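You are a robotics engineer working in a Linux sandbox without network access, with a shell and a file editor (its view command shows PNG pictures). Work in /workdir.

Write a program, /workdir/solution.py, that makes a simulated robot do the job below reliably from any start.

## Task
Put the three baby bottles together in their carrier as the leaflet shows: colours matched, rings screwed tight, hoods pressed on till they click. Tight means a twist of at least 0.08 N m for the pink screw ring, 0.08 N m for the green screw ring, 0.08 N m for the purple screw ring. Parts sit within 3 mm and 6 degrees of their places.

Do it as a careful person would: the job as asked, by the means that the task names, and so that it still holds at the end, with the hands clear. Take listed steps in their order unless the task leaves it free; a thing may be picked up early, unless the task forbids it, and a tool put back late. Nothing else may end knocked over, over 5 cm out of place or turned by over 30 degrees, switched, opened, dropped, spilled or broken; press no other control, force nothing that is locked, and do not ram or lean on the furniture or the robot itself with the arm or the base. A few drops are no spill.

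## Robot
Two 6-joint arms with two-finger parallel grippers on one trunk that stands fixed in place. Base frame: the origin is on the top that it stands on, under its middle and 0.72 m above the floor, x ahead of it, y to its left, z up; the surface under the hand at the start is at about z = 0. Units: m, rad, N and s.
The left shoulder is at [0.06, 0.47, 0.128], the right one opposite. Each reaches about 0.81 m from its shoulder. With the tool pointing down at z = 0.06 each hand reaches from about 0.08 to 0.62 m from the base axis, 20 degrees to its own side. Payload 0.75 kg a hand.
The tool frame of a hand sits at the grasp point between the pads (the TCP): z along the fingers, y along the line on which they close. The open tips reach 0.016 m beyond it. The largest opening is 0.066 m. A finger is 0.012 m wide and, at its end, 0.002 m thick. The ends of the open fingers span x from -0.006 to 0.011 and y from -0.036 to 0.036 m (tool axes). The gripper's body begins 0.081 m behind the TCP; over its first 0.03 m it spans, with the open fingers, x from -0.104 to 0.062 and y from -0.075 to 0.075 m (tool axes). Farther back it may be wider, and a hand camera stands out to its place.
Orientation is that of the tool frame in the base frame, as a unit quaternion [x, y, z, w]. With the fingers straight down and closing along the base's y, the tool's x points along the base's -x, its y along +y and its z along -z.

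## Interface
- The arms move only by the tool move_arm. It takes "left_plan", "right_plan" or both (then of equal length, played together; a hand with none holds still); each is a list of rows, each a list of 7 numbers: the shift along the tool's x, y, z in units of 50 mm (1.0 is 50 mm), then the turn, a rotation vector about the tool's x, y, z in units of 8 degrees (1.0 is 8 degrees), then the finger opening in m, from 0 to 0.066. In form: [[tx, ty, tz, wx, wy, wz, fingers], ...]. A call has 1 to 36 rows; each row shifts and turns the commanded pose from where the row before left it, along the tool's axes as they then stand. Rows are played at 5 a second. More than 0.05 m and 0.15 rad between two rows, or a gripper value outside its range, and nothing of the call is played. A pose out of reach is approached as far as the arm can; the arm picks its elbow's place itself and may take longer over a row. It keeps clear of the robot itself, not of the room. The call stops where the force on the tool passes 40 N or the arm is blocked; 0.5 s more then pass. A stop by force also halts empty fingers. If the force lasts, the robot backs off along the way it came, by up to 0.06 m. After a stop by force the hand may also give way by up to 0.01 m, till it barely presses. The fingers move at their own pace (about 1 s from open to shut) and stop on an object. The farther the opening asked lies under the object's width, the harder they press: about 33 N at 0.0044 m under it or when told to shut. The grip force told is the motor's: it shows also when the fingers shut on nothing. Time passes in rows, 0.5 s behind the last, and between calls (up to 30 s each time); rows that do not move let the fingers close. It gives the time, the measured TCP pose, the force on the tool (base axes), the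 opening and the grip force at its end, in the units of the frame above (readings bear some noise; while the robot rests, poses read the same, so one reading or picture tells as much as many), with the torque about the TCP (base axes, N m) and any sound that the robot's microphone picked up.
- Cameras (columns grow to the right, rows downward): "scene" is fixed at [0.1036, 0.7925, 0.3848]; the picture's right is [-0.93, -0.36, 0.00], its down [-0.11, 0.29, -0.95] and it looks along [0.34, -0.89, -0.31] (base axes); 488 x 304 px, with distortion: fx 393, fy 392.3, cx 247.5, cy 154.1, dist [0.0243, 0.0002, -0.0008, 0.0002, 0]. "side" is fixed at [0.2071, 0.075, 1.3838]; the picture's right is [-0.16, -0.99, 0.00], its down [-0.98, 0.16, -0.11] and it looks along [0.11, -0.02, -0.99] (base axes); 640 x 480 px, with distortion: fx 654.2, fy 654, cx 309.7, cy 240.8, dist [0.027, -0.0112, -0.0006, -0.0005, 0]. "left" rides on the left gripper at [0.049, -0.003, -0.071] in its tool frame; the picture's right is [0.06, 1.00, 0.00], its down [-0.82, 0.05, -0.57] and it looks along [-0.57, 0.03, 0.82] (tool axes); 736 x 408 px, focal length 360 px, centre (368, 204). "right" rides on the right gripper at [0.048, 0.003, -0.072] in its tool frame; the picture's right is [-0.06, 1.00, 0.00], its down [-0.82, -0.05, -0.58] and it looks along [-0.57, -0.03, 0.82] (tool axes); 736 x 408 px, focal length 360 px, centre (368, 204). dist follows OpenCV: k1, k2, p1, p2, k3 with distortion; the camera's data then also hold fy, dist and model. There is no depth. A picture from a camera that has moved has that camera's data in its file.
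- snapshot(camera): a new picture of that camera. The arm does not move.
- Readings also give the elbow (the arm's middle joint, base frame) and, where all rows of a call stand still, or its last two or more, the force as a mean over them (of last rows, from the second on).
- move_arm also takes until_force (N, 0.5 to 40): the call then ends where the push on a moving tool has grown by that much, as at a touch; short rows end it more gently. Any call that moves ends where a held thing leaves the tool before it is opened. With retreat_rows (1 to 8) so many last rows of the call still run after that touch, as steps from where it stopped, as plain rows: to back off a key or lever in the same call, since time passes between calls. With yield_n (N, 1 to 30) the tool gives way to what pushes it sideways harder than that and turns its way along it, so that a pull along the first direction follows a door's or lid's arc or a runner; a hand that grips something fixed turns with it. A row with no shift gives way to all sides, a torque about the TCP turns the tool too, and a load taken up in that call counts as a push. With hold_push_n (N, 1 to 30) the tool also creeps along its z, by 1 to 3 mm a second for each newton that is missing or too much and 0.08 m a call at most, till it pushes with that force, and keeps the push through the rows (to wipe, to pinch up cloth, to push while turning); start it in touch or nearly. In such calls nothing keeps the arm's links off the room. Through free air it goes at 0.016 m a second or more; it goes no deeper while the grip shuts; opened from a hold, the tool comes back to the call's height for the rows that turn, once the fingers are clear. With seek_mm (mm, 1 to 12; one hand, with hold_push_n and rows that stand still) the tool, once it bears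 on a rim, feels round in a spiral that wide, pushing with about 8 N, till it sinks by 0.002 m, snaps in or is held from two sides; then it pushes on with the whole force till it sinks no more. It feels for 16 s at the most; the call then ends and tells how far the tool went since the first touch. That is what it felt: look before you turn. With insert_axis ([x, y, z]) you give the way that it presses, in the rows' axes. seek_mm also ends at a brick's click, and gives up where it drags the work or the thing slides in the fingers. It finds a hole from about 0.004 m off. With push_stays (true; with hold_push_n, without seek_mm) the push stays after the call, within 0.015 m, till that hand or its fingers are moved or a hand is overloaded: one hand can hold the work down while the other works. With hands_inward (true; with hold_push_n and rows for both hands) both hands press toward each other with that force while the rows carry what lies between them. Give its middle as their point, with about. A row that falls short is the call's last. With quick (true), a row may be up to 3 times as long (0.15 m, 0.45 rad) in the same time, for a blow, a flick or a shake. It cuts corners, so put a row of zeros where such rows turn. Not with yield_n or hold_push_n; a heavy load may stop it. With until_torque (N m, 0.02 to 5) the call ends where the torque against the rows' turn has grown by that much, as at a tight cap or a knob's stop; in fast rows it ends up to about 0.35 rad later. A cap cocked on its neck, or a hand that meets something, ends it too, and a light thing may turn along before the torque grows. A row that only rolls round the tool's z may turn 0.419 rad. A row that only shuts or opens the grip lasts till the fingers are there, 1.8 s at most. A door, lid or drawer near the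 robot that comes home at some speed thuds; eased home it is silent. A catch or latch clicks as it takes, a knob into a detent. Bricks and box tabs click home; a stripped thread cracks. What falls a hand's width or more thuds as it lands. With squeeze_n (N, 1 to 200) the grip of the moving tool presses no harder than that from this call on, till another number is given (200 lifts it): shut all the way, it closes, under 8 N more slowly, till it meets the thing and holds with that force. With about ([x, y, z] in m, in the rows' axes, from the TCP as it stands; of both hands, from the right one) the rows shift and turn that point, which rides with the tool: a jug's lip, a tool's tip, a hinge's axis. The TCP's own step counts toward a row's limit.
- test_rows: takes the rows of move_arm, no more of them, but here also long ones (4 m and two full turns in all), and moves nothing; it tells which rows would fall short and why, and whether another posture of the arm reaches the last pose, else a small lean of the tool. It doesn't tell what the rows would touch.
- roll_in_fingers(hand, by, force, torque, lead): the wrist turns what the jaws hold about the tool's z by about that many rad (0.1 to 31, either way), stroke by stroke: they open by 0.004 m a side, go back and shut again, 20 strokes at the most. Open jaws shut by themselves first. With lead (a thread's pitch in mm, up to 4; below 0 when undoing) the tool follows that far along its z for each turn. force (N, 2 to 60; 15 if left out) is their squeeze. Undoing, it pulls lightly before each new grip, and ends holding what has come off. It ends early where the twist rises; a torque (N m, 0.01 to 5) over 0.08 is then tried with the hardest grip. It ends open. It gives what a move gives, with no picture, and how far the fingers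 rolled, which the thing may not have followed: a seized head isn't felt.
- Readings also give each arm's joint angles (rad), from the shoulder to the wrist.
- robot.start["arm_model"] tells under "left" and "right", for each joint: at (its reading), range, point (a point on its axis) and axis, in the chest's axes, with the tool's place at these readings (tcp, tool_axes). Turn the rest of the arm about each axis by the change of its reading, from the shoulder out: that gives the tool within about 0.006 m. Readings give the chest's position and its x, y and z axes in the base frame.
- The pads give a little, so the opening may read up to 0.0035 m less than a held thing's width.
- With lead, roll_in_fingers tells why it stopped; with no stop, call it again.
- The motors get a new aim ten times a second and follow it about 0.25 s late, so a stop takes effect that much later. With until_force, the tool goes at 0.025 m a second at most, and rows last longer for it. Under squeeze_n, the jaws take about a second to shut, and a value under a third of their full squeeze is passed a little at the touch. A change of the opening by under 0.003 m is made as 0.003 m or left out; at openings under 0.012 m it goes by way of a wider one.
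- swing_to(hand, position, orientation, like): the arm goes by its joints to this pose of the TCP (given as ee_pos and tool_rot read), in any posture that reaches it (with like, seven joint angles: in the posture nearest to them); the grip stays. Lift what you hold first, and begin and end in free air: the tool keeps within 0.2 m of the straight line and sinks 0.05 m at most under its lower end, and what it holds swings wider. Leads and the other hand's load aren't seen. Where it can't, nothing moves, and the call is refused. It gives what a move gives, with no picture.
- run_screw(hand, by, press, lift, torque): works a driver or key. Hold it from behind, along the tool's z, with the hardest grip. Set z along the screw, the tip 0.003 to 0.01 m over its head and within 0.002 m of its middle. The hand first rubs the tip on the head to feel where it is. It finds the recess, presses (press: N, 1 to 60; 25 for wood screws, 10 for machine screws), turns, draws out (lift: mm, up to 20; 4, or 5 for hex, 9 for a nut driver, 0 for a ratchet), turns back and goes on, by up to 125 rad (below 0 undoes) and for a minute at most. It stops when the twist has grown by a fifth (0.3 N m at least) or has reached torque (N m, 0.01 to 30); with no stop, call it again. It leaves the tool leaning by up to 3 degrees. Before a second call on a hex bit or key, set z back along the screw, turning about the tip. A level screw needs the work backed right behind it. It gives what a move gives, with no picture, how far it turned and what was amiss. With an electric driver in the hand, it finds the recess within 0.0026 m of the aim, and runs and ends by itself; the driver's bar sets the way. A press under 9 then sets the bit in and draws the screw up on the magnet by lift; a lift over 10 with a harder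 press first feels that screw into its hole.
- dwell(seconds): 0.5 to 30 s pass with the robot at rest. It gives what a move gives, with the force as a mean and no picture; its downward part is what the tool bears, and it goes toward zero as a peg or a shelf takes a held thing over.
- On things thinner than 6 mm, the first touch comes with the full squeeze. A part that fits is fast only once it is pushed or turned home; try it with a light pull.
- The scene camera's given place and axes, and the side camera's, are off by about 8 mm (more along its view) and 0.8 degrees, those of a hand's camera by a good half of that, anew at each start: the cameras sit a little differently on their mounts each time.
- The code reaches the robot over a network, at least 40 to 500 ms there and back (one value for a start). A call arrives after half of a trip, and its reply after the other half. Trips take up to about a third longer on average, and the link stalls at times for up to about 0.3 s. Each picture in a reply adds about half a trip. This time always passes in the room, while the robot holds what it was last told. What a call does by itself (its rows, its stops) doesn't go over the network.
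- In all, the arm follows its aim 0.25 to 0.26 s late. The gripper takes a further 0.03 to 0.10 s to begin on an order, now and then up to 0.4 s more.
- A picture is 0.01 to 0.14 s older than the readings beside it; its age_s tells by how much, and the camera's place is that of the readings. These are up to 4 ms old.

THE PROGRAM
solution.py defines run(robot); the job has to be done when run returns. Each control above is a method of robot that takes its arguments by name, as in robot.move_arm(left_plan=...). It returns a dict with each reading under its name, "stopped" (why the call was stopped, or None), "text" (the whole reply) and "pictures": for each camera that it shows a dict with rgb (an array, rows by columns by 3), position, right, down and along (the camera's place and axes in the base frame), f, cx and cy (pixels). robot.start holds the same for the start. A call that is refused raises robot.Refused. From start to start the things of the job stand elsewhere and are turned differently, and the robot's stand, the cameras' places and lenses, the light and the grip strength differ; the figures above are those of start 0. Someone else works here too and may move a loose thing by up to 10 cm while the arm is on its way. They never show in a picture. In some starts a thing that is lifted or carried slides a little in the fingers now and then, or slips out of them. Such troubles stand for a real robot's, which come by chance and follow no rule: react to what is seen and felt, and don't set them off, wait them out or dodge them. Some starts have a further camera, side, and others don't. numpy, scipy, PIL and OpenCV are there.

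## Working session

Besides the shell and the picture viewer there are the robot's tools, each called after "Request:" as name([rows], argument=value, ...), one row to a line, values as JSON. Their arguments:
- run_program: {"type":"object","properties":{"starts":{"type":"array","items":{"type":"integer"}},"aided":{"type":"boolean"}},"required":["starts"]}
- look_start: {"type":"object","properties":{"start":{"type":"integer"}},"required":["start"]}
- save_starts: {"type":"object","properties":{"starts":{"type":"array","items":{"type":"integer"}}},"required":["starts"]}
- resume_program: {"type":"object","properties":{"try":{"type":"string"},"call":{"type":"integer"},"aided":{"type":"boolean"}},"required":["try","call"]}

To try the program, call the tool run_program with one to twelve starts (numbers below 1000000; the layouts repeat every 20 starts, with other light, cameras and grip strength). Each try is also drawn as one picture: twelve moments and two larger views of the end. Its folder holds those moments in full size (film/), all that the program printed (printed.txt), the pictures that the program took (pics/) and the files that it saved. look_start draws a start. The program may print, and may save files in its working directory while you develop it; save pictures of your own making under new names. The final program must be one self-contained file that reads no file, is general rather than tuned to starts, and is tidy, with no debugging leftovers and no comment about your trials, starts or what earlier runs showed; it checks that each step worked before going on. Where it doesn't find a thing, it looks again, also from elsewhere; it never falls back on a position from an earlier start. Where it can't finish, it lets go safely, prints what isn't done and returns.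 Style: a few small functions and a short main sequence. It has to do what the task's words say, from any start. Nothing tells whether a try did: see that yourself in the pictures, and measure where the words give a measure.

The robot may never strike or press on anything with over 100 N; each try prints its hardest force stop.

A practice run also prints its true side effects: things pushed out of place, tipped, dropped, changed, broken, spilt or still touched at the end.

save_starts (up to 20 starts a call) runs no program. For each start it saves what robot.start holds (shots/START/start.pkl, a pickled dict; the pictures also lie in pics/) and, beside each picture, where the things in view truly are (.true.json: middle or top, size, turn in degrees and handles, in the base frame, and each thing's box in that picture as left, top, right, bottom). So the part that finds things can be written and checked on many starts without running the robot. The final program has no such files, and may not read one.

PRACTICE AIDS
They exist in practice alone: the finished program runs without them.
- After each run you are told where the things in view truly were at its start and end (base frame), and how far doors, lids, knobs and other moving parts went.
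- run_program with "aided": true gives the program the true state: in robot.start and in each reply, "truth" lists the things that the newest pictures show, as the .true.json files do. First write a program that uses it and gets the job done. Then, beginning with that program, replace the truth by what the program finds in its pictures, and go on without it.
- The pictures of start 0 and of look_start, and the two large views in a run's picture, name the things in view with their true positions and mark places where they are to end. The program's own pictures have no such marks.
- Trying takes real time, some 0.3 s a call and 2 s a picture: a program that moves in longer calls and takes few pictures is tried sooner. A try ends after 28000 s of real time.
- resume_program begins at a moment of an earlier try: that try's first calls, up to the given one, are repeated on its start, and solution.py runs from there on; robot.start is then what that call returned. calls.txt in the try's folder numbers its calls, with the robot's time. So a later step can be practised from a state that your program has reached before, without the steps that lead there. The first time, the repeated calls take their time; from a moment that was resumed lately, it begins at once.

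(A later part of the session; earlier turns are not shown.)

Request:
run_program(starts=[36,37,38,39,40,41], aided=false)

```text
start 36: the program ran to its end; ended at 1503 s after 1034 calls; force stops 0; side effects: none; picture: runs/036_start36/film.png
truly, at the start (base frame, m): pink baby bottle middle [0.402, 0.304, 0.06], turned -161.0 degrees; air valve middle [0.236, 0.231, 0.021], turned 162.0 degrees; rubber teat middle [0.294, 0.246, 0.029], turned -90.0 degrees; green baby bottle middle [0.524, 0.305, 0.06], turned -47.0 degrees; air valve middle [0.192, 0.078, 0.017], turned -107.0 degrees; rubber teat middle [0.148, -0.016, 0.021], turned -134.0 degrees; purple baby bottle middle [0.351, 0.171, 0.06], turned -92.0 degrees; air valve middle [0.249, 0.17, 0.021], turned 97.0 degrees; rubber teat middle [0.281, -0.014, 0.029], turned -33.0 degrees; pink screw ring middle [0.526, -0.223, 0.02], turned 82.0 degrees; pink bottle hood middle [0.55, -0.34, 0.031], turned 87.0 degrees; green screw ring middle [0.364, -0.194, 0.02], turned 86.0 degrees; green bottle hood middle [0.394, -0.287, 0.031], turned -30.0 degrees; purple screw ring middle [0.186, -0.178, 0.016], turned 11.0 degrees; purple bottle hood middle [0.218, -0.306, 0.031], turned -8.0 degrees; bottle carrier middle [0.385, -0.01, 0.026], turned -90.0 degrees
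truly, at the end (base frame, m): pink baby bottle middle [0.383, 0.078, 0.068], turned 54.0 degrees; air valve middle [0.384, -0.011, 0.122], turned 8.0 degrees; rubber teat middle [0.384, 0.077, 0.144], turned 145.0 degrees; green baby bottle middle [0.384, -0.011, 0.068], turned 175.0 degrees; air valve middle [0.384, -0.098, 0.122], turned 58.0 degrees; rubber teat middle [0.383, -0.099, 0.144], turned 120.0 degrees; purple baby bottle middle [0.383, -0.098, 0.068], turned 110.0 degrees; air valve middle [0.384, 0.078, 0.122], turned -27.0 degrees; rubber teat middle [0.385, -0.011, 0.144], turned -66.0 degrees; pink screw ring middle [0.383, 0.078, 0.121], turned 132.0 degrees; pink bottle hood middle [0.383, 0.078, 0.149], turned 58.0 degrees; green screw ring middle [0.384, -0.011, 0.121], turned 154.0 degrees; green bottle hood middle [0.384, -0.011, 0.149], turned 2.0 degrees; purple screw ring middle [0.383, -0.098, 0.121], turned 103.0 degrees; purple bottle hood middle [0.383, -0.098, 0.149], turned -8.0 degrees; purple towel middle [0.309, 0.54, 0.013], its own corners [[0.376, 0.369, 0.007], [0.442, 0.632, 0.003], [0.211, 0.708, 0.005], [0.175, 0.452, 0.003]], 53% lying open
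All three bottles are together.

start 37: the program ran to its end; ended at 1658 s after 1076 calls; force stops 0; side effects: none; picture: runs/036_start37/film.png
truly, at the start (base frame, m): pink baby bottle middle [0.428, 0.31, 0.06], turned -69.0 degrees; air valve middle [0.198, 0.285, 0.018], turned 174.0 degrees; rubber teat middle [0.134, 0.111, 0.021], turned -120.0 degrees; green baby bottle middle [0.538, 0.324, 0.06], turned 132.0 degrees; air valve middle [0.278, 0.272, 0.021], turned 106.0 degrees; rubber teat middle [0.283, 0.137, 0.029], turned 97.0 degrees; purple baby bottle middle [0.404, 0.194, 0.06], turned 126.0 degrees; air valve middle [0.211, 0.188, 0.021], turned -95.0 degrees; rubber teat middle [0.195, 0.016, 0.026], turned 76.0 degrees; pink screw ring middle [0.516, -0.216, 0.02], turned 163.0 degrees; pink bottle hood middle [0.523, -0.333, 0.031], turned 73.0 degrees; green screw ring middle [0.35, -0.218, 0.02], turned 180.0 degrees; green bottle hood middle [0.412, -0.303, 0.031], turned -111.0 degrees; purple screw ring middle [0.191, -0.211, 0.017], turned 64.0 degrees; purple bottle hood middle [0.239, -0.314, 0.031], turned -162.0 degrees; bottle carrier middle [0.385, -0.01, 0.026], turned -90.0 degrees
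truly, at the end (base frame, m): pink baby bottle middle [0.385, 0.079, 0.068], turned 152.0 degrees; air valve middle [0.385, -0.099, 0.122], turned 84.0 degrees; rubber teat middle [0.385, -0.011, 0.144], turned -164.0 degrees; green baby bottle middle [0.384, -0.011, 0.068], turned 28.0 degrees; air valve middle [0.384, -0.01, 0.122], turned 30.0 degrees; rubber teat middle [0.384, 0.079, 0.144], turned 122.0 degrees; purple baby bottle middle [0.385, -0.099, 0.068], turned -44.0 degrees; air valve middle [0.384, 0.079, 0.122], turned 158.0 degrees; rubber teat middle [0.385, -0.099, 0.144], turned -21.0 degrees; pink screw ring middle [0.385, 0.079, 0.121], turned -125.0 degrees; pink bottle hood middle [0.385, 0.079, 0.149], turned 88.0 degrees; green screw ring middle [0.384, -0.011, 0.121], turned -1.0 degrees; green bottle hood middle [0.384, -0.011, 0.149], turned -67.0 degrees; purple screw ring middle [0.385, -0.099, 0.121], turned -2.0 degrees; purple bottle hood middle [0.385, -0.099, 0.149], turned -159.0 degrees; purple towel middle [0.309, 0.54, 0.013], its own corners [[0.376, 0.369, 0.007], [0.442, 0.633, 0.003], [0.211, 0.708, 0.005], [0.175, 0.452, 0.003]], 53% lying open
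Trying again, as the pink hood is not where it was.
All three bottles are together.

start 38: the program ran to its end; ended at 1648 s after 1047 calls; force stops 0; side effects: none; picture: runs/036_start38/film.png
truly, at the start (base frame, m): pink baby bottle middle [0.513, 0.295, 0.06], turned 179.0 degrees; air valve middle [0.191, 0.279, 0.016], turned 33.0 degrees; rubber teat middle [0.188, 0.063, 0.025], turned -154.0 degrees; green baby bottle middle [0.526, 0.214, 0.06], turned -176.0 degrees; air valve middle [0.292, 0.175, 0.021], turned 94.0 degrees; rubber teat middle [0.256, 0.019, 0.029], turned 32.0 degrees; purple baby bottle middle [0.409, 0.227, 0.06], turned -81.0 degrees; air valve middle [0.261, 0.265, 0.021], turned -143.0 degrees; rubber teat middle [0.222, -0.094, 0.029], turned 174.0 degrees; pink screw ring middle [0.48, -0.227, 0.02], turned 153.0 degrees; pink bottle hood middle [0.5, -0.305, 0.031], turned -87.0 degrees; green screw ring middle [0.4, -0.215, 0.02], turned -92.0 degrees; green bottle hood middle [0.422, -0.307, 0.031], turned 171.0 degrees; purple screw ring middle [0.263, -0.174, 0.02], turned 71.0 degrees; purple bottle hood middle [0.311, -0.279, 0.031], turned -101.0 degrees; bottle carrier middle [0.385, -0.01, 0.026], turned -90.0 degrees
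truly, at the end (base frame, m): pink baby bottle middle [0.385, 0.079, 0.068], turned 12.0 degrees; air valve middle [0.385, -0.011, 0.122], turned 71.0 degrees; rubber teat middle [0.385, -0.011, 0.144], turned -88.0 degrees; green baby bottle middle [0.385, -0.011, 0.068], turned 110.0 degrees; air valve middle [0.384, -0.099, 0.122], turned -68.0 degrees; rubber teat middle [0.385, 0.078, 0.144], turned -90.0 degrees; purple baby bottle middle [0.384, -0.099, 0.068], turned 120.0 degrees; air valve middle [0.385, 0.079, 0.122], turned 48.0 degrees; rubber teat middle [0.384, -0.098, 0.144], turned 29.0 degrees; pink screw ring middle [0.385, 0.079, 0.121], turned -148.0 degrees; pink bottle hood middle [0.385, 0.079, 0.149], turned 4.0 degrees; green screw ring middle [0.385, -0.011, 0.121], turned -2.0 degrees; green bottle hood middle [0.385, -0.011, 0.149], turned -160.0 degrees; purple screw ring middle [0.384, -0.099, 0.121], turned 76.0 degrees; purple bottle hood middle [0.384, -0.099, 0.149], turned -84.0 degrees; purple towel middle [0.309, 0.54, 0.013], its own corners [[0.376, 0.369, 0.007], [0.442, 0.632, 0.003], [0.211, 0.708, 0.005], [0.175, 0.452, 0.003]], 53% lying open
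All three bottles are together.

start 39: the program ran to its end; ended at 1632 s after 1075 calls; force stops 0; side effects: none; picture: runs/036_start39/film.png
truly, at the start (base frame, m): pink baby bottle middle [0.479, 0.275, 0.06], turned -88.0 degrees; air valve middle [0.208, 0.285, 0.021], turned 122.0 degrees; rubber teat middle [0.22, 0.079, 0.029], turned -52.0 degrees; green baby bottle middle [0.555, 0.278, 0.06], turned -144.0 degrees; air valve middle [0.283, 0.234, 0.021], turned -47.0 degrees; rubber teat middle [0.135, 0.01, 0.021], turned 28.0 degrees; purple baby bottle middle [0.369, 0.207, 0.06], turned 57.0 degrees; air valve middle [0.222, 0.156, 0.021], turned 173.0 degrees; rubber teat middle [0.193, -0.077, 0.026], turned -170.0 degrees; pink screw ring middle [0.43, -0.266, 0.02], turned 98.0 degrees; pink bottle hood middle [0.5, -0.305, 0.031], turned -87.0 degrees; green screw ring middle [0.353, -0.222, 0.02], turned 1.0 degrees; green bottle hood middle [0.429, -0.338, 0.031], turned -81.0 degrees; purple screw ring middle [0.201, -0.204, 0.019], turned 176.0 degrees; purple bottle hood middle [0.277, -0.292, 0.031], turned -122.0 degrees; bottle carrier middle [0.385, -0.01, 0.026], turned -90.0 degrees
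truly, at the end (base frame, m): pink baby bottle middle [0.384, 0.077, 0.068], turned 94.0 degrees; air valve middle [0.383, 0.077, 0.122], turned -8.0 degrees; rubber teat middle [0.383, 0.078, 0.144], turned -168.0 degrees; green baby bottle middle [0.384, -0.011, 0.068], turned 170.0 degrees; air valve middle [0.384, -0.011, 0.122], turned -48.0 degrees; rubber teat middle [0.384, -0.099, 0.144], turned -50.0 degrees; purple baby bottle middle [0.384, -0.1, 0.068], turned -110.0 degrees; air valve middle [0.384, -0.1, 0.122], turned 21.0 degrees; rubber teat middle [0.385, -0.011, 0.144], turned 100.0 degrees; pink screw ring middle [0.384, 0.077, 0.121], turned 132.0 degrees; pink bottle hood middle [0.384, 0.077, 0.149], turned 7.0 degrees; green screw ring middle [0.384, -0.011, 0.121], turned -120.0 degrees; green bottle hood middle [0.384, -0.011, 0.149], turned -26.0 degrees; purple screw ring middle [0.384, -0.1, 0.121], turned 128.0 degrees; purple bottle hood middle [0.384, -0.1, 0.149], turned -119.0 degrees; purple towel middle [0.309, 0.54, 0.013], its own corners [[0.376, 0.369, 0.007], [0.442, 0.632, 0.003], [0.211, 0.708, 0.005], [0.175, 0.452, 0.003]], 53% lying open
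Trying again, as the pink ring is not where it was.
All three bottles are together.

start 40: the program ran to its end; ended at 1956 s after 1293 calls; force stops 0; side effects: none; picture: runs/036_start40/film.png
truly, at the start (base frame, m): pink baby bottle middle [0.378, 0.329, 0.06], turned 96.0 degrees; air valve middle [0.29, 0.102, 0.021], turned -95.0 degrees; rubber teat middle [0.188, -0.073, 0.025], turned 162.0 degrees; green baby bottle middle [0.508, 0.31, 0.06], turned -66.0 degrees; air valve middle [0.134, 0.166, 0.013], turned -31.0 degrees; rubber teat middle [0.175, 0.008, 0.021], turned -76.0 degrees; purple baby bottle middle [0.381, 0.196, 0.06], turned 102.0 degrees; air valve middle [0.22, 0.273, 0.021], turned -133.0 degrees; rubber teat middle [0.221, 0.103, 0.029], turned 169.0 degrees; pink screw ring middle [0.5, -0.215, 0.02], turned -94.0 degrees; pink bottle hood middle [0.479, -0.33, 0.031], turned -77.0 degrees; green screw ring middle [0.4, -0.215, 0.02], turned -92.0 degrees; green bottle hood middle [0.389, -0.331, 0.031], turned -48.0 degrees; purple screw ring middle [0.298, -0.266, 0.02], turned -25.0 degrees; purple bottle hood middle [0.189, -0.183, 0.028], turned -33.0 degrees; bottle carrier middle [0.385, -0.01, 0.026], turned -90.0 degrees
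truly, at the end (base frame, m): pink baby bottle middle [0.384, 0.077, 0.068], turned -57.0 degrees; air valve middle [0.384, -0.098, 0.122], turned 43.0 degrees; rubber teat middle [0.384, 0.077, 0.144], turned 31.0 degrees; green baby bottle middle [0.384, -0.011, 0.068], turned -174.0 degrees; air valve middle [0.385, -0.011, 0.122], turned -77.0 degrees; rubber teat middle [0.383, -0.099, 0.144], turned 80.0 degrees; purple baby bottle middle [0.384, -0.099, 0.068], turned -90.0 degrees; air valve middle [0.384, 0.077, 0.122], turned 114.0 degrees; rubber teat middle [0.385, -0.011, 0.144], turned 94.0 degrees; pink screw ring middle [0.384, 0.077, 0.121], turned 54.0 degrees; pink bottle hood middle [0.384, 0.077, 0.149], turned -3.0 degrees; green screw ring middle [0.384, -0.011, 0.121], turned -24.0 degrees; green bottle hood middle [0.384, -0.011, 0.149], turned -15.0 degrees; purple screw ring middle [0.384, -0.099, 0.121], turned -18.0 degrees; purple bottle hood middle [0.384, -0.099, 0.149], turned -78.0 degrees; purple towel middle [0.309, 0.54, 0.013], its own corners [[0.376, 0.369, 0.007], [0.442, 0.633, 0.003], [0.211, 0.708, 0.005], [0.175, 0.452, 0.003]], 53% lying open
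Trying again, as the blue valve is not where it was.
Trying again, as the pink ring does not go in.
All three bottles are together.

start 41: the program ran to its end; ended at 1733 s after 1093 calls; force stops 0; side effects: none; picture: runs/036_start41/film.png
truly, at the start (base frame, m): pink baby bottle middle [0.419, 0.314, 0.06], turned 18.0 degrees; air valve middle [0.211, 0.217, 0.021], turned -112.0 degrees; rubber teat middle [0.207, -0.044, 0.029], turned -92.0 degrees; green baby bottle middle [0.506, 0.243, 0.06], turned -103.0 degrees; air valve middle [0.249, 0.053, 0.021], turned -74.0 degrees; rubber teat middle [0.158, 0.131, 0.021], turned -23.0 degrees; purple baby bottle middle [0.333, 0.202, 0.06], turned 41.0 degrees; air valve middle [0.295, -0.087, 0.021], turned 43.0 degrees; rubber teat middle [0.218, -0.119, 0.029], turned -154.0 degrees; pink screw ring middle [0.479, -0.234, 0.02], turned -171.0 degrees; pink bottle hood middle [0.528, -0.335, 0.031], turned 30.0 degrees; green screw ring middle [0.4, -0.215, 0.02], turned -92.0 degrees; green bottle hood middle [0.4, -0.305, 0.031], turned -84.0 degrees; purple screw ring middle [0.196, -0.289, 0.017], turned -169.0 degrees; purple bottle hood middle [0.286, -0.284, 0.031], turned 83.0 degrees; bottle carrier middle [0.385, -0.01, 0.026], turned -90.0 degrees
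truly, at the end (base frame, m): pink baby bottle middle [0.383, 0.078, 0.068], turned -144.0 degrees; air valve middle [0.383, 0.078, 0.122], turned 130.0 degrees; rubber teat middle [0.385, -0.009, 0.144], turned -171.0 degrees; green baby bottle middle [0.384, -0.01, 0.068], turned 166.0 degrees; air valve middle [0.385, -0.099, 0.122], turned -175.0 degrees; rubber teat middle [0.384, 0.078, 0.144], turned -126.0 degrees; purple baby bottle middle [0.385, -0.098, 0.068], turned -46.0 degrees; air valve middle [0.384, -0.01, 0.122], turned 105.0 degrees; rubber teat middle [0.385, -0.098, 0.144], turned 119.0 degrees; pink screw ring middle [0.383, 0.078, 0.121], turned -49.0 degrees; pink bottle hood middle [0.383, 0.078, 0.149], turned 153.0 degrees; green screw ring middle [0.384, -0.01, 0.121], turned 3.0 degrees; green bottle hood middle [0.384, -0.01, 0.149], turned -54.0 degrees; purple screw ring middle [0.385, -0.098, 0.121], turned -16.0 degrees; purple bottle hood middle [0.385, -0.098, 0.149], turned 81.0 degrees; purple towel middle [0.309, 0.54, 0.013], its own corners [[0.376, 0.369, 0.007], [0.442, 0.633, 0.003], [0.211, 0.708, 0.005], [0.175, 0.452, 0.003]], 53% lying open
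Trying again, as the pink hood is not where it was.
All three bottles are together.
```

View /workdir/runs/036_start40/film.png

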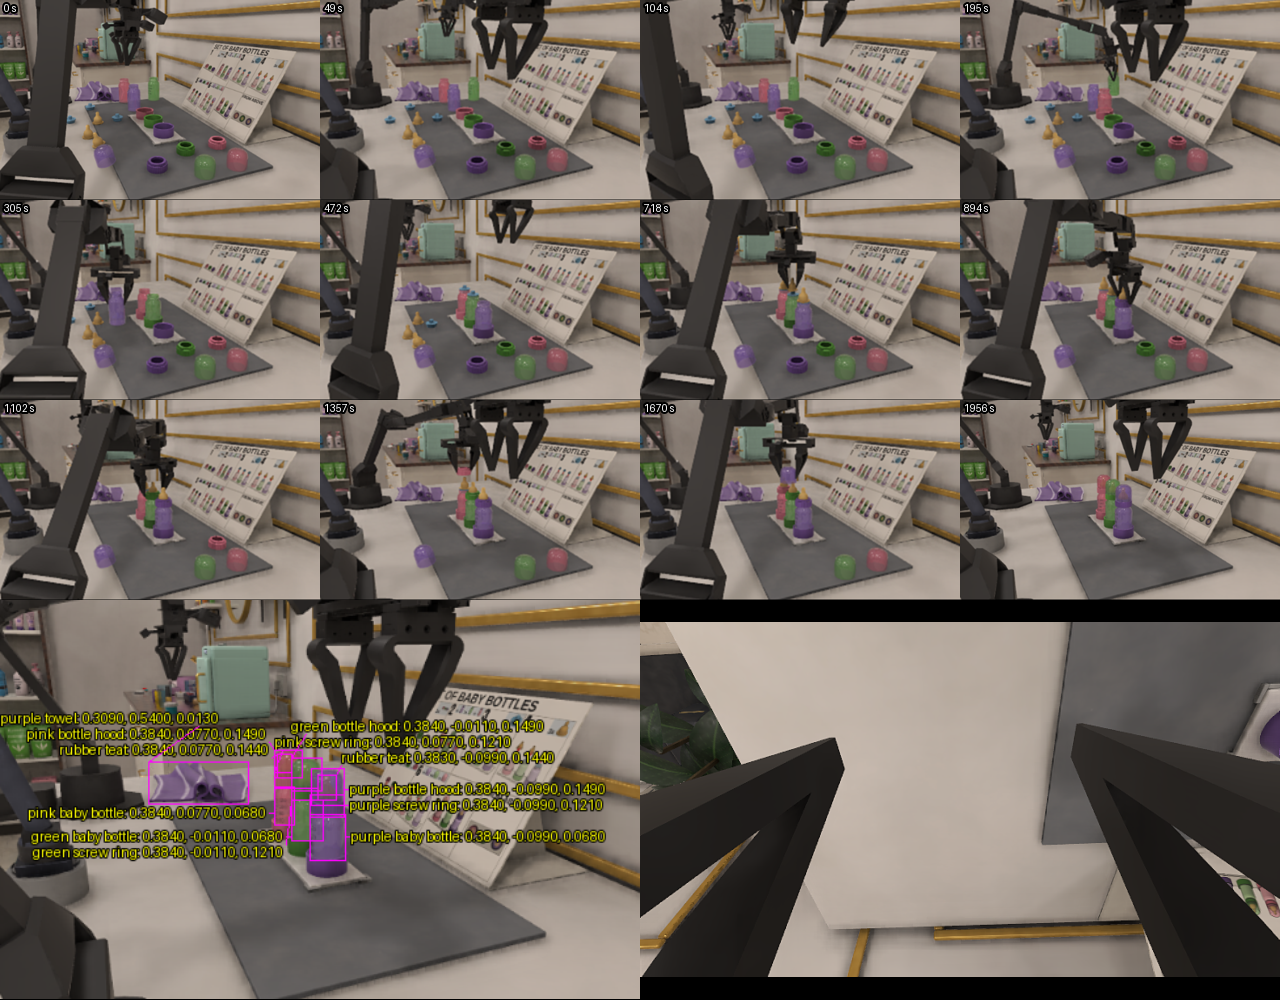

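```bash
cd /workdir; ls runs/036_start40 runs/036_start40/film; head -c 1500 runs/036_start40/calls.txt; echo; for s in 36 37 38 39 40 41; do echo $s; grep -c -i -E "snap|click" runs/036_start$s/calls.txt; grep -i -E "thud|left the tool|crack" runs/036_start$s/calls.txt | cut -c1-200; done; ls runs/036_start40/pics | wc -l
```

```text
runs/036_start40:
calls.txt
film
film.png
pics
printed.txt
solution.py

runs/036_start40/film:
00_0s.png
01_49s.png
02_104s.png
03_195s.png
04_305s.png
05_472s.png
06_718s.png
07_894s.png
08_1102s.png
09_1357s.png
10_1670s.png
11_1956s.png
1 1.0 s swing_to
2 5.1 s move_arm
3 6.0 s swing_to
4 8.8 s move_arm
5 8.9 s snapshot
6 10.2 s swing_to
7 12.9 s move_arm
8 13.1 s snapshot
9 14.1 s swing_to
10 16.3 s move_arm
11 16.5 s snapshot
12 17.4 s swing_to
13 21.3 s move_arm
14 21.5 s snapshot
15 22.5 s swing_to
16 24.8 s move_arm
17 24.9 s snapshot
18 26.0 s swing_to
19 28.5 s move_arm
20 28.6 s snapshot
21 29.6 s swing_to
22 31.5 s move_arm
23 31.6 s snapshot
24 32.6 s swing_to
25 35.9 s move_arm
26 36.0 s snapshot
27 37.0 s swing_to
28 39.7 s move_arm
29 39.9 s snapshot
30 40.9 s swing_to
31 43.6 s move_arm
32 43.8 s snapshot
33 44.9 s swing_to
34 47.8 s move_arm
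35 47.9 s snapshot
36 48.9 s swing_to
37 50.4 s move_arm
38 50.6 s snapshot
39 51.7 s swing_to
40 53.5 s move_arm
41 53.7 s snapshot
42 54.7 s swing_to
43 57.0 s move_arm
44 57.2 s snapshot
45 61.2 s move_arm
46 62.0 s swing_to
47 66.6 s move_arm
48 66.8 s snapshot
49 67.8 s swing_to
50 69.8 s move_arm
51 70.0 s snapshot
52 71.1 s swing_to
53 75.0 s move_arm
54 75.1 s snapshot
55 76.1 s swing_to
56 78.4 s move_arm
57 78.6 s snapshot
58 79.6 s swing_to
59 82.5 s move_arm
60 82.6 s snapshot
61 83.6 s swing_to
62 85.5 s move_arm
63 85.7 s snapshot
64 86.7 s swing_to
65 89.6 s move_arm
66 89.8 s snapshot
67 90.8 s swing_to
68 93.3 s move_arm
69 93.5 s snapshot
70 94.5 s swing_to
71 97.2 s move_arm
72 97.4 s snapshot
73 98.4 s swing_to
74 101.1 s move_arm
75 101.3 s snapshot
76 102.2 s swing_to
77 103.9 s move_arm
78 104.1 s snapshot
79 105.1 s swing_to
80 107.
36
174
37
195
38
175
39
195
40
221
41
194
450
```

Request:
run_program(starts=[42,43,44,45,46,47], aided=false)

```text
start 42: the program ran to its end; ended at 1460 s after 950 calls; force stops 0; side effects: none; picture: runs/037_start42/film.png
truly, at the start (base frame, m): pink baby bottle middle [0.514, 0.191, 0.06], turned 137.0 degrees; air valve middle [0.224, 0.249, 0.021], turned 8.0 degrees; rubber teat middle [0.271, 0.07, 0.029], turned -78.0 degrees; green baby bottle middle [0.389, 0.293, 0.06], turned -27.0 degrees; air valve middle [0.241, -0.016, 0.021], turned 97.0 degrees; rubber teat middle [0.137, -0.024, 0.021], turned -9.0 degrees; purple baby bottle middle [0.371, 0.206, 0.06], turned -136.0 degrees; air valve middle [0.124, 0.142, 0.013], turned -54.0 degrees; rubber teat middle [0.253, -0.087, 0.029], turned -3.0 degrees; pink screw ring middle [0.341, -0.315, 0.02], turned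 178.0 degrees; pink bottle hood middle [0.523, -0.339, 0.031], turned 48.0 degrees; green screw ring middle [0.39, -0.213, 0.02], turned 148.0 degrees; green bottle hood middle [0.424, -0.308, 0.031], turned -84.0 degrees; purple screw ring middle [0.222, -0.191, 0.02], turned 58.0 degrees; purple bottle hood middle [0.234, -0.29, 0.031], turned -28.0 degrees; bottle carrier middle [0.385, -0.01, 0.026], turned -90.0 degrees
truly, at the end (base frame, m): pink baby bottle middle [0.386, 0.078, 0.068], turned -11.0 degrees; air valve middle [0.385, -0.01, 0.122], turned -120.0 degrees; rubber teat middle [0.386, 0.078, 0.144], turned -75.0 degrees; green baby bottle middle [0.385, -0.011, 0.068], turned -159.0 degrees; air valve middle [0.385, -0.098, 0.122], turned -55.0 degrees; rubber teat middle [0.385, -0.098, 0.144], turned -115.0 degrees; purple baby bottle middle [0.385, -0.099, 0.068], turned 132.0 degrees; air valve middle [0.385, 0.078, 0.122], turned -156.0 degrees; rubber teat middle [0.385, -0.011, 0.144], turned -136.0 degrees; pink screw ring middle [0.386, 0.078, 0.121], turned -47.0 degrees; pink bottle hood middle [0.386, 0.078, 0.149], turned 160.0 degrees; green screw ring middle [0.385, -0.011, 0.121], turned 151.0 degrees; green bottle hood middle [0.385, -0.011, 0.149], turned -40.0 degrees; purple screw ring middle [0.385, -0.099, 0.121], turned 104.0 degrees; purple bottle hood middle [0.385, -0.099, 0.149], turned -33.0 degrees; purple towel middle [0.309, 0.54, 0.013], its own corners [[0.376, 0.369, 0.007], [0.442, 0.633, 0.003], [0.211, 0.708, 0.005], [0.175, 0.452, 0.003]], 53% lying open
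All three bottles are together.

start 43: the program ran to its end; ended at 1748 s after 1042 calls; force stops 0; side effects: none; picture: runs/037_start43/film.png
truly, at the start (base frame, m): pink baby bottle middle [0.485, 0.295, 0.06], turned -91.0 degrees; air valve middle [0.214, 0.209, 0.021], turned -87.0 degrees; rubber teat middle [0.213, -0.078, 0.029], turned -164.0 degrees; green baby bottle middle [0.517, 0.209, 0.06], turned -69.0 degrees; air valve middle [0.197, 0.097, 0.018], turned 63.0 degrees; rubber teat middle [0.282, 0.013, 0.029], turned -103.0 degrees; purple baby bottle middle [0.329, 0.281, 0.06], turned -110.0 degrees; air valve middle [0.248, 0.279, 0.021], turned -21.0 degrees; rubber teat middle [0.182, -0.16, 0.021], turned 116.0 degrees; pink screw ring middle [0.485, -0.261, 0.02], turned -16.0 degrees; pink bottle hood middle [0.507, -0.336, 0.031], turned 103.0 degrees; green screw ring middle [0.4, -0.215, 0.02], turned -92.0 degrees; green bottle hood middle [0.368, -0.309, 0.031], turned -118.0 degrees; purple screw ring middle [0.278, -0.185, 0.02], turned -83.0 degrees; purple bottle hood middle [0.207, -0.336, 0.031], turned 149.0 degrees; bottle carrier middle [0.385, -0.01, 0.026], turned -90.0 degrees
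truly, at the end (base frame, m): pink baby bottle middle [0.384, 0.077, 0.068], turned 127.0 degrees; air valve middle [0.384, -0.01, 0.122], turned -120.0 degrees; rubber teat middle [0.385, -0.01, 0.144], turned 179.0 degrees; green baby bottle middle [0.384, -0.011, 0.068], turned -133.0 degrees; air valve middle [0.383, -0.099, 0.122], turned -163.0 degrees; rubber teat middle [0.384, 0.077, 0.144], turned -170.0 degrees; purple baby bottle middle [0.384, -0.099, 0.068], turned 97.0 degrees; air valve middle [0.384, 0.077, 0.122], turned -133.0 degrees; rubber teat middle [0.384, -0.099, 0.144], turned -32.0 degrees; pink screw ring middle [0.384, 0.077, 0.121], turned 53.0 degrees; pink bottle hood middle [0.384, 0.077, 0.149], turned -138.0 degrees; green screw ring middle [0.384, -0.011, 0.121], turned 38.0 degrees; green bottle hood middle [0.384, -0.011, 0.149], turned -88.0 degrees; purple screw ring middle [0.384, -0.099, 0.121], turned -82.0 degrees; purple bottle hood middle [0.384, -0.099, 0.149], turned 148.0 degrees; purple towel middle [0.309, 0.54, 0.013], its own corners [[0.376, 0.369, 0.007], [0.442, 0.633, 0.003], [0.211, 0.708, 0.005], [0.175, 0.452, 0.003]], 53% lying open
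Trying again, as the left arm was stopped: stopped in row 4 (left hand): the held thing left the tool; the commanded pose is now the measured one.
All three bottles are together.

start 44: the program ran to its end; ended at 1625 s after 1011 calls; force stops 0; side effects: none; picture: runs/037_start44/film.png
truly, at the start (base frame, m): pink baby bottle middle [0.52, 0.295, 0.06], turned -95.0 degrees; air valve middle [0.219, 0.109, 0.021], turned 128.0 degrees; rubber teat middle [0.283, -0.042, 0.029], turned -32.0 degrees; green baby bottle middle [0.437, 0.315, 0.06], turned -155.0 degrees; air valve middle [0.29, 0.061, 0.021], turned 143.0 degrees; rubber teat middle [0.195, -0.079, 0.026], turned -61.0 degrees; purple baby bottle middle [0.452, 0.204, 0.06], turned 169.0 degrees; air valve middle [0.197, 0.186, 0.018], turned 137.0 degrees; rubber teat middle [0.192, 0.001, 0.025], turned -117.0 degrees; pink screw ring middle [0.537, -0.276, 0.02], turned -164.0 degrees; pink bottle hood middle [0.549, -0.345, 0.031], turned 180.0 degrees; green screw ring middle [0.464, -0.237, 0.02], turned -89.0 degrees; green bottle hood middle [0.422, -0.302, 0.031], turned -170.0 degrees; purple screw ring middle [0.272, -0.207, 0.02], turned 36.0 degrees; purple bottle hood middle [0.268, -0.289, 0.031], turned -23.0 degrees; bottle carrier middle [0.385, -0.01, 0.026], turned -90.0 degrees
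truly, at the end (base frame, m): pink baby bottle middle [0.383, 0.078, 0.068], turned 88.0 degrees; air valve middle [0.384, 0.078, 0.122], turned 12.0 degrees; rubber teat middle [0.384, -0.098, 0.144], turned 122.0 degrees; green baby bottle middle [0.384, -0.01, 0.068], turned 98.0 degrees; air valve middle [0.384, -0.097, 0.122], turned -155.0 degrees; rubber teat middle [0.384, -0.01, 0.144], turned 121.0 degrees; purple baby bottle middle [0.384, -0.097, 0.068], turned 10.0 degrees; air valve middle [0.384, -0.01, 0.122], turned 140.0 degrees; rubber teat middle [0.383, 0.078, 0.144], turned 146.0 degrees; pink screw ring middle [0.383, 0.078, 0.121], turned -147.0 degrees; pink bottle hood middle [0.383, 0.078, 0.149], turned 137.0 degrees; green screw ring middle [0.384, -0.01, 0.121], turned 28.0 degrees; green bottle hood middle [0.384, -0.01, 0.149], turned -146.0 degrees; purple screw ring middle [0.384, -0.097, 0.121], turned 84.0 degrees; purple bottle hood middle [0.384, -0.097, 0.149], turned -29.0 degrees; purple towel middle [0.309, 0.54, 0.013], its own corners [[0.376, 0.369, 0.007], [0.442, 0.633, 0.003], [0.211, 0.708, 0.005], [0.175, 0.452, 0.003]], 53% lying open
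All three bottles are together.

start 45: the program ran to its end; ended at 1960 s after 1133 calls; force stops 0; side effects: none; picture: runs/037_start45/film.png
truly, at the start (base frame, m): pink baby bottle middle [0.482, 0.323, 0.06], turned 168.0 degrees; air valve middle [0.225, 0.169, 0.021], turned 125.0 degrees; rubber teat middle [0.166, 0.079, 0.021], turned -152.0 degrees; green baby bottle middle [0.508, 0.192, 0.06], turned 71.0 degrees; air valve middle [0.281, 0.078, 0.021], turned -6.0 degrees; rubber teat middle [0.252, -0.04, 0.029], turned -169.0 degrees; purple baby bottle middle [0.393, 0.271, 0.06], turned 71.0 degrees; air valve middle [0.212, -0.11, 0.021], turned -168.0 degrees; rubber teat middle [0.293, -0.122, 0.029], turned 59.0 degrees; pink screw ring middle [0.5, -0.215, 0.02], turned -94.0 degrees; pink bottle hood middle [0.5, -0.305, 0.031], turned -87.0 degrees; green screw ring middle [0.426, -0.255, 0.02], turned 16.0 degrees; green bottle hood middle [0.419, -0.331, 0.031], turned -97.0 degrees; purple screw ring middle [0.214, -0.335, 0.02], turned -97.0 degrees; purple bottle hood middle [0.214, -0.253, 0.031], turned -17.0 degrees; bottle carrier middle [0.385, -0.01, 0.026], turned -90.0 degrees
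truly, at the end (base frame, m): pink baby bottle middle [0.385, 0.079, 0.068], turned -12.0 degrees; air valve middle [0.386, 0.079, 0.122], turned -35.0 degrees; rubber teat middle [0.386, 0.08, 0.144], turned 61.0 degrees; green baby bottle middle [0.384, -0.01, 0.068], turned -27.0 degrees; air valve middle [0.383, -0.097, 0.122], turned 66.0 degrees; rubber teat middle [0.383, -0.098, 0.144], turned 26.0 degrees; purple baby bottle middle [0.384, -0.098, 0.068], turned -114.0 degrees; air valve middle [0.384, -0.009, 0.122], turned 140.0 degrees; rubber teat middle [0.384, -0.01, 0.144], turned 97.0 degrees; pink screw ring middle [0.385, 0.079, 0.121], turned -43.0 degrees; pink bottle hood middle [0.385, 0.079, 0.149], turned -10.0 degrees; green screw ring middle [0.384, -0.01, 0.121], turned 128.0 degrees; green bottle hood middle [0.384, -0.01, 0.149], turned -68.0 degrees; purple screw ring middle [0.384, -0.098, 0.121], turned -43.0 degrees; purple bottle hood middle [0.384, -0.098, 0.149], turned -33.0 degrees; purple towel middle [0.309, 0.54, 0.013], its own corners [[0.376, 0.369, 0.007], [0.442, 0.632, 0.003], [0.211, 0.708, 0.005], [0.175, 0.452, 0.003]], 53% lying open
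Trying again, as the left arm was stopped: stopped in row 4 (left hand): the held thing left the tool; the commanded pose is now the measured one.
Trying again, as the pink hood is not where it was.
All three bottles are together.

start 46: the program ran to its end; ended at 1834 s after 1050 calls; force stops 0; side effects: none; picture: runs/037_start46/film.png
truly, at the start (base frame, m): pink baby bottle middle [0.43, 0.301, 0.06], turned 25.0 degrees; air valve middle [0.213, 0.284, 0.021], turned 95.0 degrees; rubber teat middle [0.283, 0.125, 0.029], turned 69.0 degrees; green baby bottle middle [0.5, 0.2, 0.06], turned -96.0 degrees; air valve middle [0.193, 0.178, 0.017], turned -60.0 degrees; rubber teat middle [0.125, -0.031, 0.021], turned 101.0 degrees; purple baby bottle middle [0.323, 0.325, 0.06], turned 70.0 degrees; air valve middle [0.198, 0.011, 0.018], turned 141.0 degrees; rubber teat middle [0.286, 0.002, 0.029], turned 92.0 degrees; pink screw ring middle [0.515, -0.22, 0.02], turned -50.0 degrees; pink bottle hood middle [0.43, -0.338, 0.031], turned -37.0 degrees; green screw ring middle [0.434, -0.234, 0.02], turned 102.0 degrees; green bottle hood middle [0.322, -0.342, 0.031], turned 155.0 degrees; purple screw ring middle [0.303, -0.252, 0.02], turned -89.0 degrees; purple bottle hood middle [0.225, -0.337, 0.031], turned -173.0 degrees; bottle carrier middle [0.385, -0.01, 0.026], turned -90.0 degrees
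truly, at the end (base frame, m): pink baby bottle middle [0.384, 0.076, 0.068], turned -119.0 degrees; air valve middle [0.385, -0.011, 0.122], turned 25.0 degrees; rubber teat middle [0.384, 0.076, 0.144], turned 96.0 degrees; green baby bottle middle [0.385, -0.011, 0.068], turned 166.0 degrees; air valve middle [0.384, 0.076, 0.122], turned -141.0 degrees; rubber teat middle [0.383, -0.098, 0.144], turned -2.0 degrees; purple baby bottle middle [0.383, -0.099, 0.068], turned -109.0 degrees; air valve middle [0.384, -0.099, 0.122], turned 43.0 degrees; rubber teat middle [0.385, -0.012, 0.144], turned 108.0 degrees; pink screw ring middle [0.384, 0.076, 0.121], turned 1.0 degrees; pink bottle hood middle [0.384, 0.076, 0.149], turned 53.0 degrees; green screw ring middle [0.385, -0.011, 0.121], turned -128.0 degrees; green bottle hood middle [0.385, -0.011, 0.149], turned -170.0 degrees; purple screw ring middle [0.383, -0.099, 0.121], turned -43.0 degrees; purple bottle hood middle [0.383, -0.099, 0.149], turned -165.0 degrees; purple towel middle [0.309, 0.54, 0.013], its own corners [[0.376, 0.369, 0.007], [0.442, 0.632, 0.003], [0.211, 0.708, 0.005], [0.175, 0.452, 0.003]], 53% lying open
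Trying again, as the purple hood does not sit in the right hand.
All three bottles are together.

start 47: the program ran to its end; ended at 1856 s after 1047 calls; force stops 0; side effects: none; picture: runs/037_start47/film.png
truly, at the start (base frame, m): pink baby bottle middle [0.326, 0.229, 0.06], turned 8.0 degrees; air valve middle [0.243, 0.275, 0.021], turned 87.0 degrees; rubber teat middle [0.225, 0.143, 0.029], turned 100.0 degrees; green baby bottle middle [0.5, 0.2, 0.06], turned -96.0 degrees; air valve middle [0.192, -0.101, 0.017], turned 79.0 degrees; rubber teat middle [0.234, 0.065, 0.029], turned -166.0 degrees; purple baby bottle middle [0.504, 0.3, 0.06], turned -9.0 degrees; air valve middle [0.195, 0.208, 0.017], turned 18.0 degrees; rubber teat middle [0.223, 0.006, 0.029], turned 178.0 degrees; pink screw ring middle [0.468, -0.214, 0.02], turned 135.0 degrees; pink bottle hood middle [0.446, -0.326, 0.031], turned -24.0 degrees; green screw ring middle [0.389, -0.231, 0.02], turned 86.0 degrees; green bottle hood middle [0.332, -0.316, 0.031], turned -72.0 degrees; purple screw ring middle [0.3, -0.215, 0.02], turned -89.0 degrees; purple bottle hood middle [0.227, -0.211, 0.031], turned -98.0 degrees; bottle carrier middle [0.385, -0.01, 0.026], turned -90.0 degrees
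truly, at the end (base frame, m): pink baby bottle middle [0.383, 0.079, 0.068], turned -124.0 degrees; air valve middle [0.384, -0.011, 0.122], turned 9.0 degrees; rubber teat middle [0.383, 0.079, 0.144], turned 2.0 degrees; green baby bottle middle [0.384, -0.01, 0.068], turned -173.0 degrees; air valve middle [0.385, -0.097, 0.122], turned -67.0 degrees; rubber teat middle [0.385, -0.098, 0.144], turned 31.0 degrees; purple baby bottle middle [0.385, -0.097, 0.068], turned -139.0 degrees; air valve middle [0.384, 0.078, 0.122], turned -114.0 degrees; rubber teat middle [0.384, -0.01, 0.144], turned 131.0 degrees; pink screw ring middle [0.383, 0.079, 0.121], turned -117.0 degrees; pink bottle hood middle [0.383, 0.079, 0.149], turned 51.0 degrees; green screw ring middle [0.384, -0.01, 0.121], turned -130.0 degrees; green bottle hood middle [0.384, -0.01, 0.149], turned -41.0 degrees; purple screw ring middle [0.385, -0.097, 0.121], turned 24.0 degrees; purple bottle hood middle [0.385, -0.097, 0.149], turned -113.0 degrees; purple towel middle [0.309, 0.54, 0.013], its own corners [[0.376, 0.369, 0.007], [0.442, 0.633, 0.003], [0.211, 0.708, 0.005], [0.175, 0.452, 0.003]], 53% lying open
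All three bottles are together.
```

View /workdir/runs/037_start43/film.png

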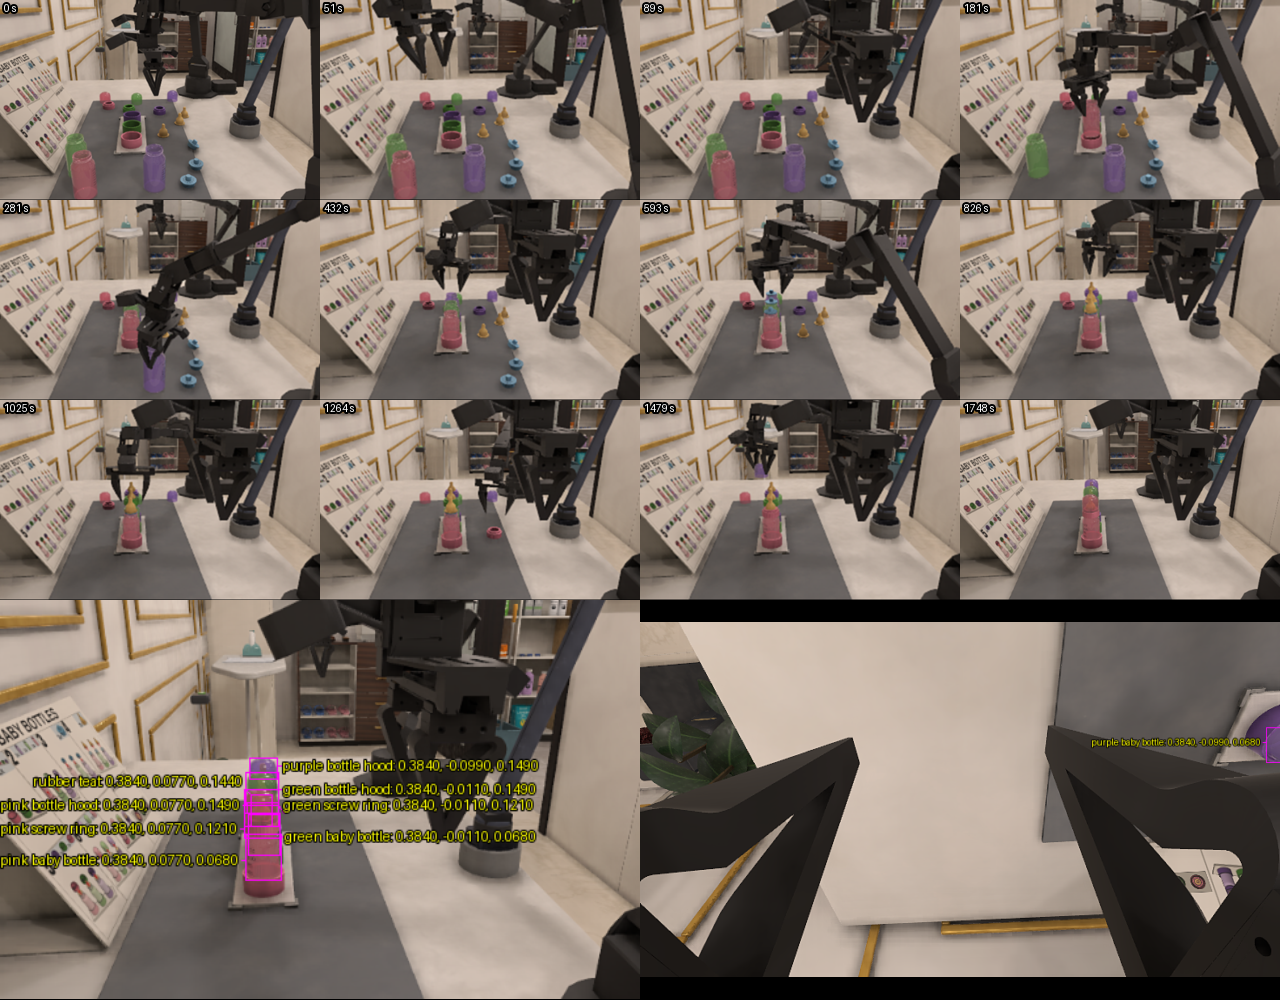

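View /workdir/runs/037_start45/film.png

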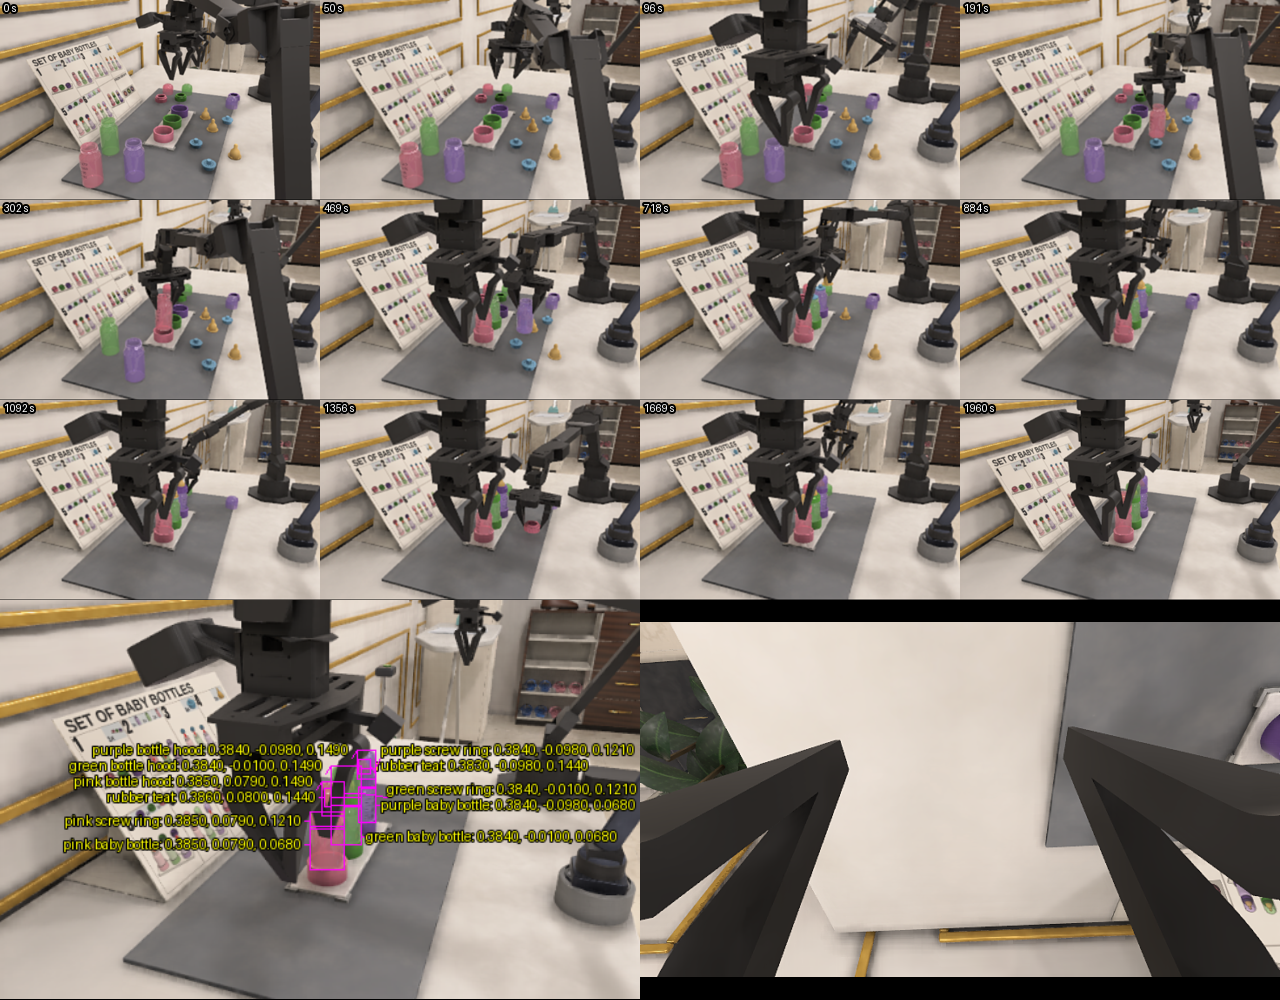

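View /workdir/runs/037_start46/film.png

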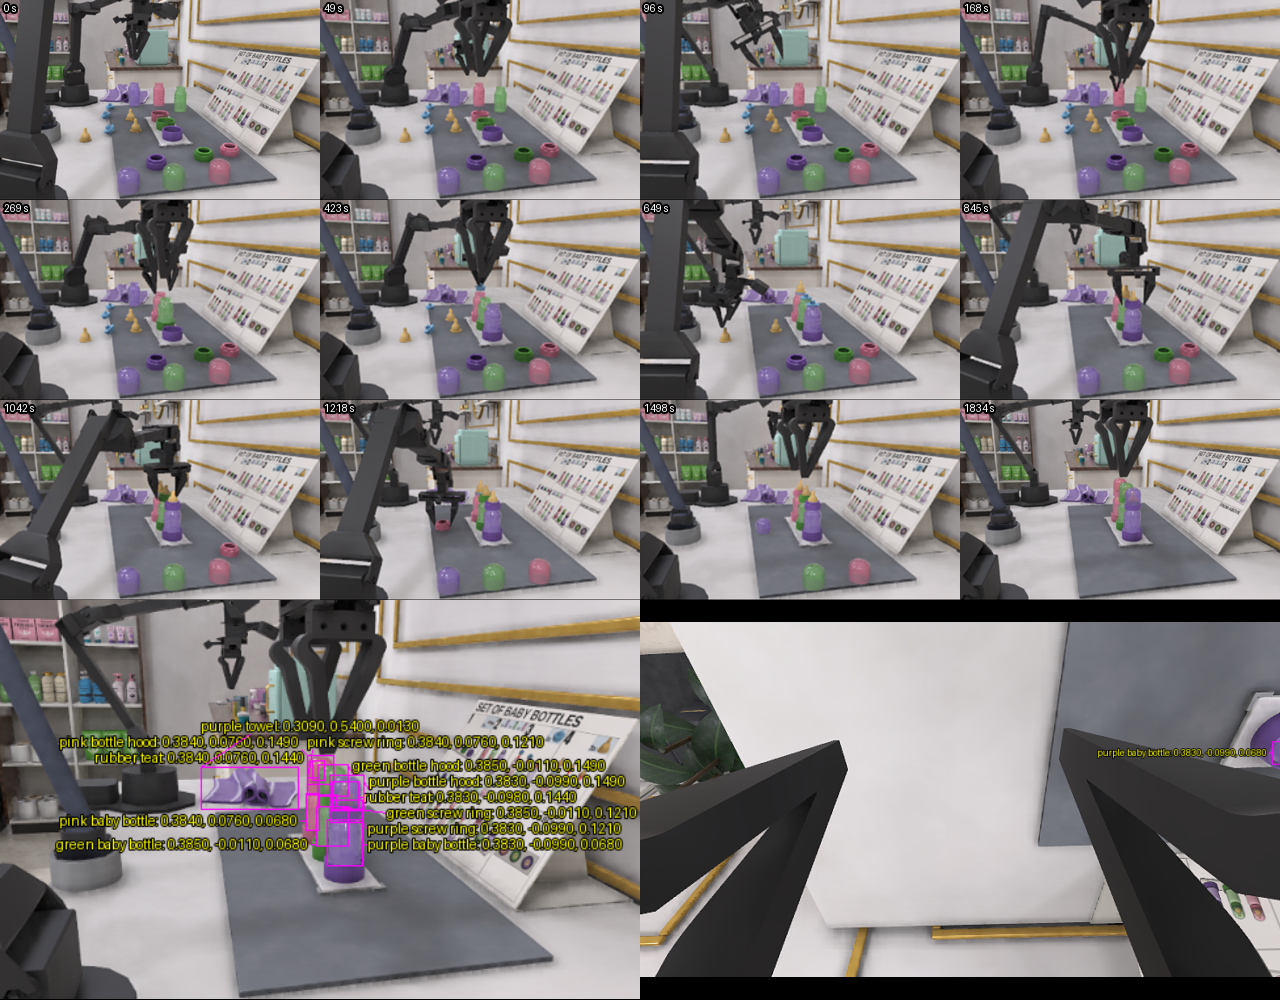

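```bash
cd /workdir; ls runs/037_start46/pics | tail -70 | grep png | tr '\n' ' '; echo; for s in 43 45 46; do echo "== $s"; awk '{print $1,$2,$4}' runs/037_start$s/calls.txt | awk 'p=="dwell" && $3=="swing_to" {print} {p=$3}' | head -20 | tr '\n' ';'; echo; done; cat runs/037_start46/pics/$(ls runs/037_start46/pics | grep json | tail -1)
```

```text
839_right.png 842_right.png 848_right.png 854_right.png 861_right.png 864_right.png 867_right.png 870_right.png 873_right.png 876_right.png 879_right.png 882_right.png 886_left.png 890_left.png 893_left.png 896_left.png 899_left.png 902_left.png 906_right.png 909_right.png 916_right.png 919_right.png 922_right.png 933_right.png 936_right.png 939_right.png 956_right.png 959_right.png 962_right.png 965_right.png 973_right.png 976_right.png 979_right.png 992_right.png 995_right.png 
== 43
178 286.9 swing_to;1034 1734.6 swing_to;1039 1743.8 swing_to;
== 45
101 181.2 swing_to;1004 1756.8 swing_to;1125 1945.0 swing_to;1130 1954.8 swing_to;
== 46
789 1441.1 swing_to;1042 1819.8 swing_to;1047 1829.3 swing_to;
{"position": [0.3177, -0.0971, 0.2791], "right": [-0.779, 0.6267, -0.0179], "down": [0.3733, 0.4866, 0.7899], "along": [0.5037, 0.6087, -0.613], "f": 359.5, "cx": 368.0, "cy": 204.0, "age_s": 0.039}
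```

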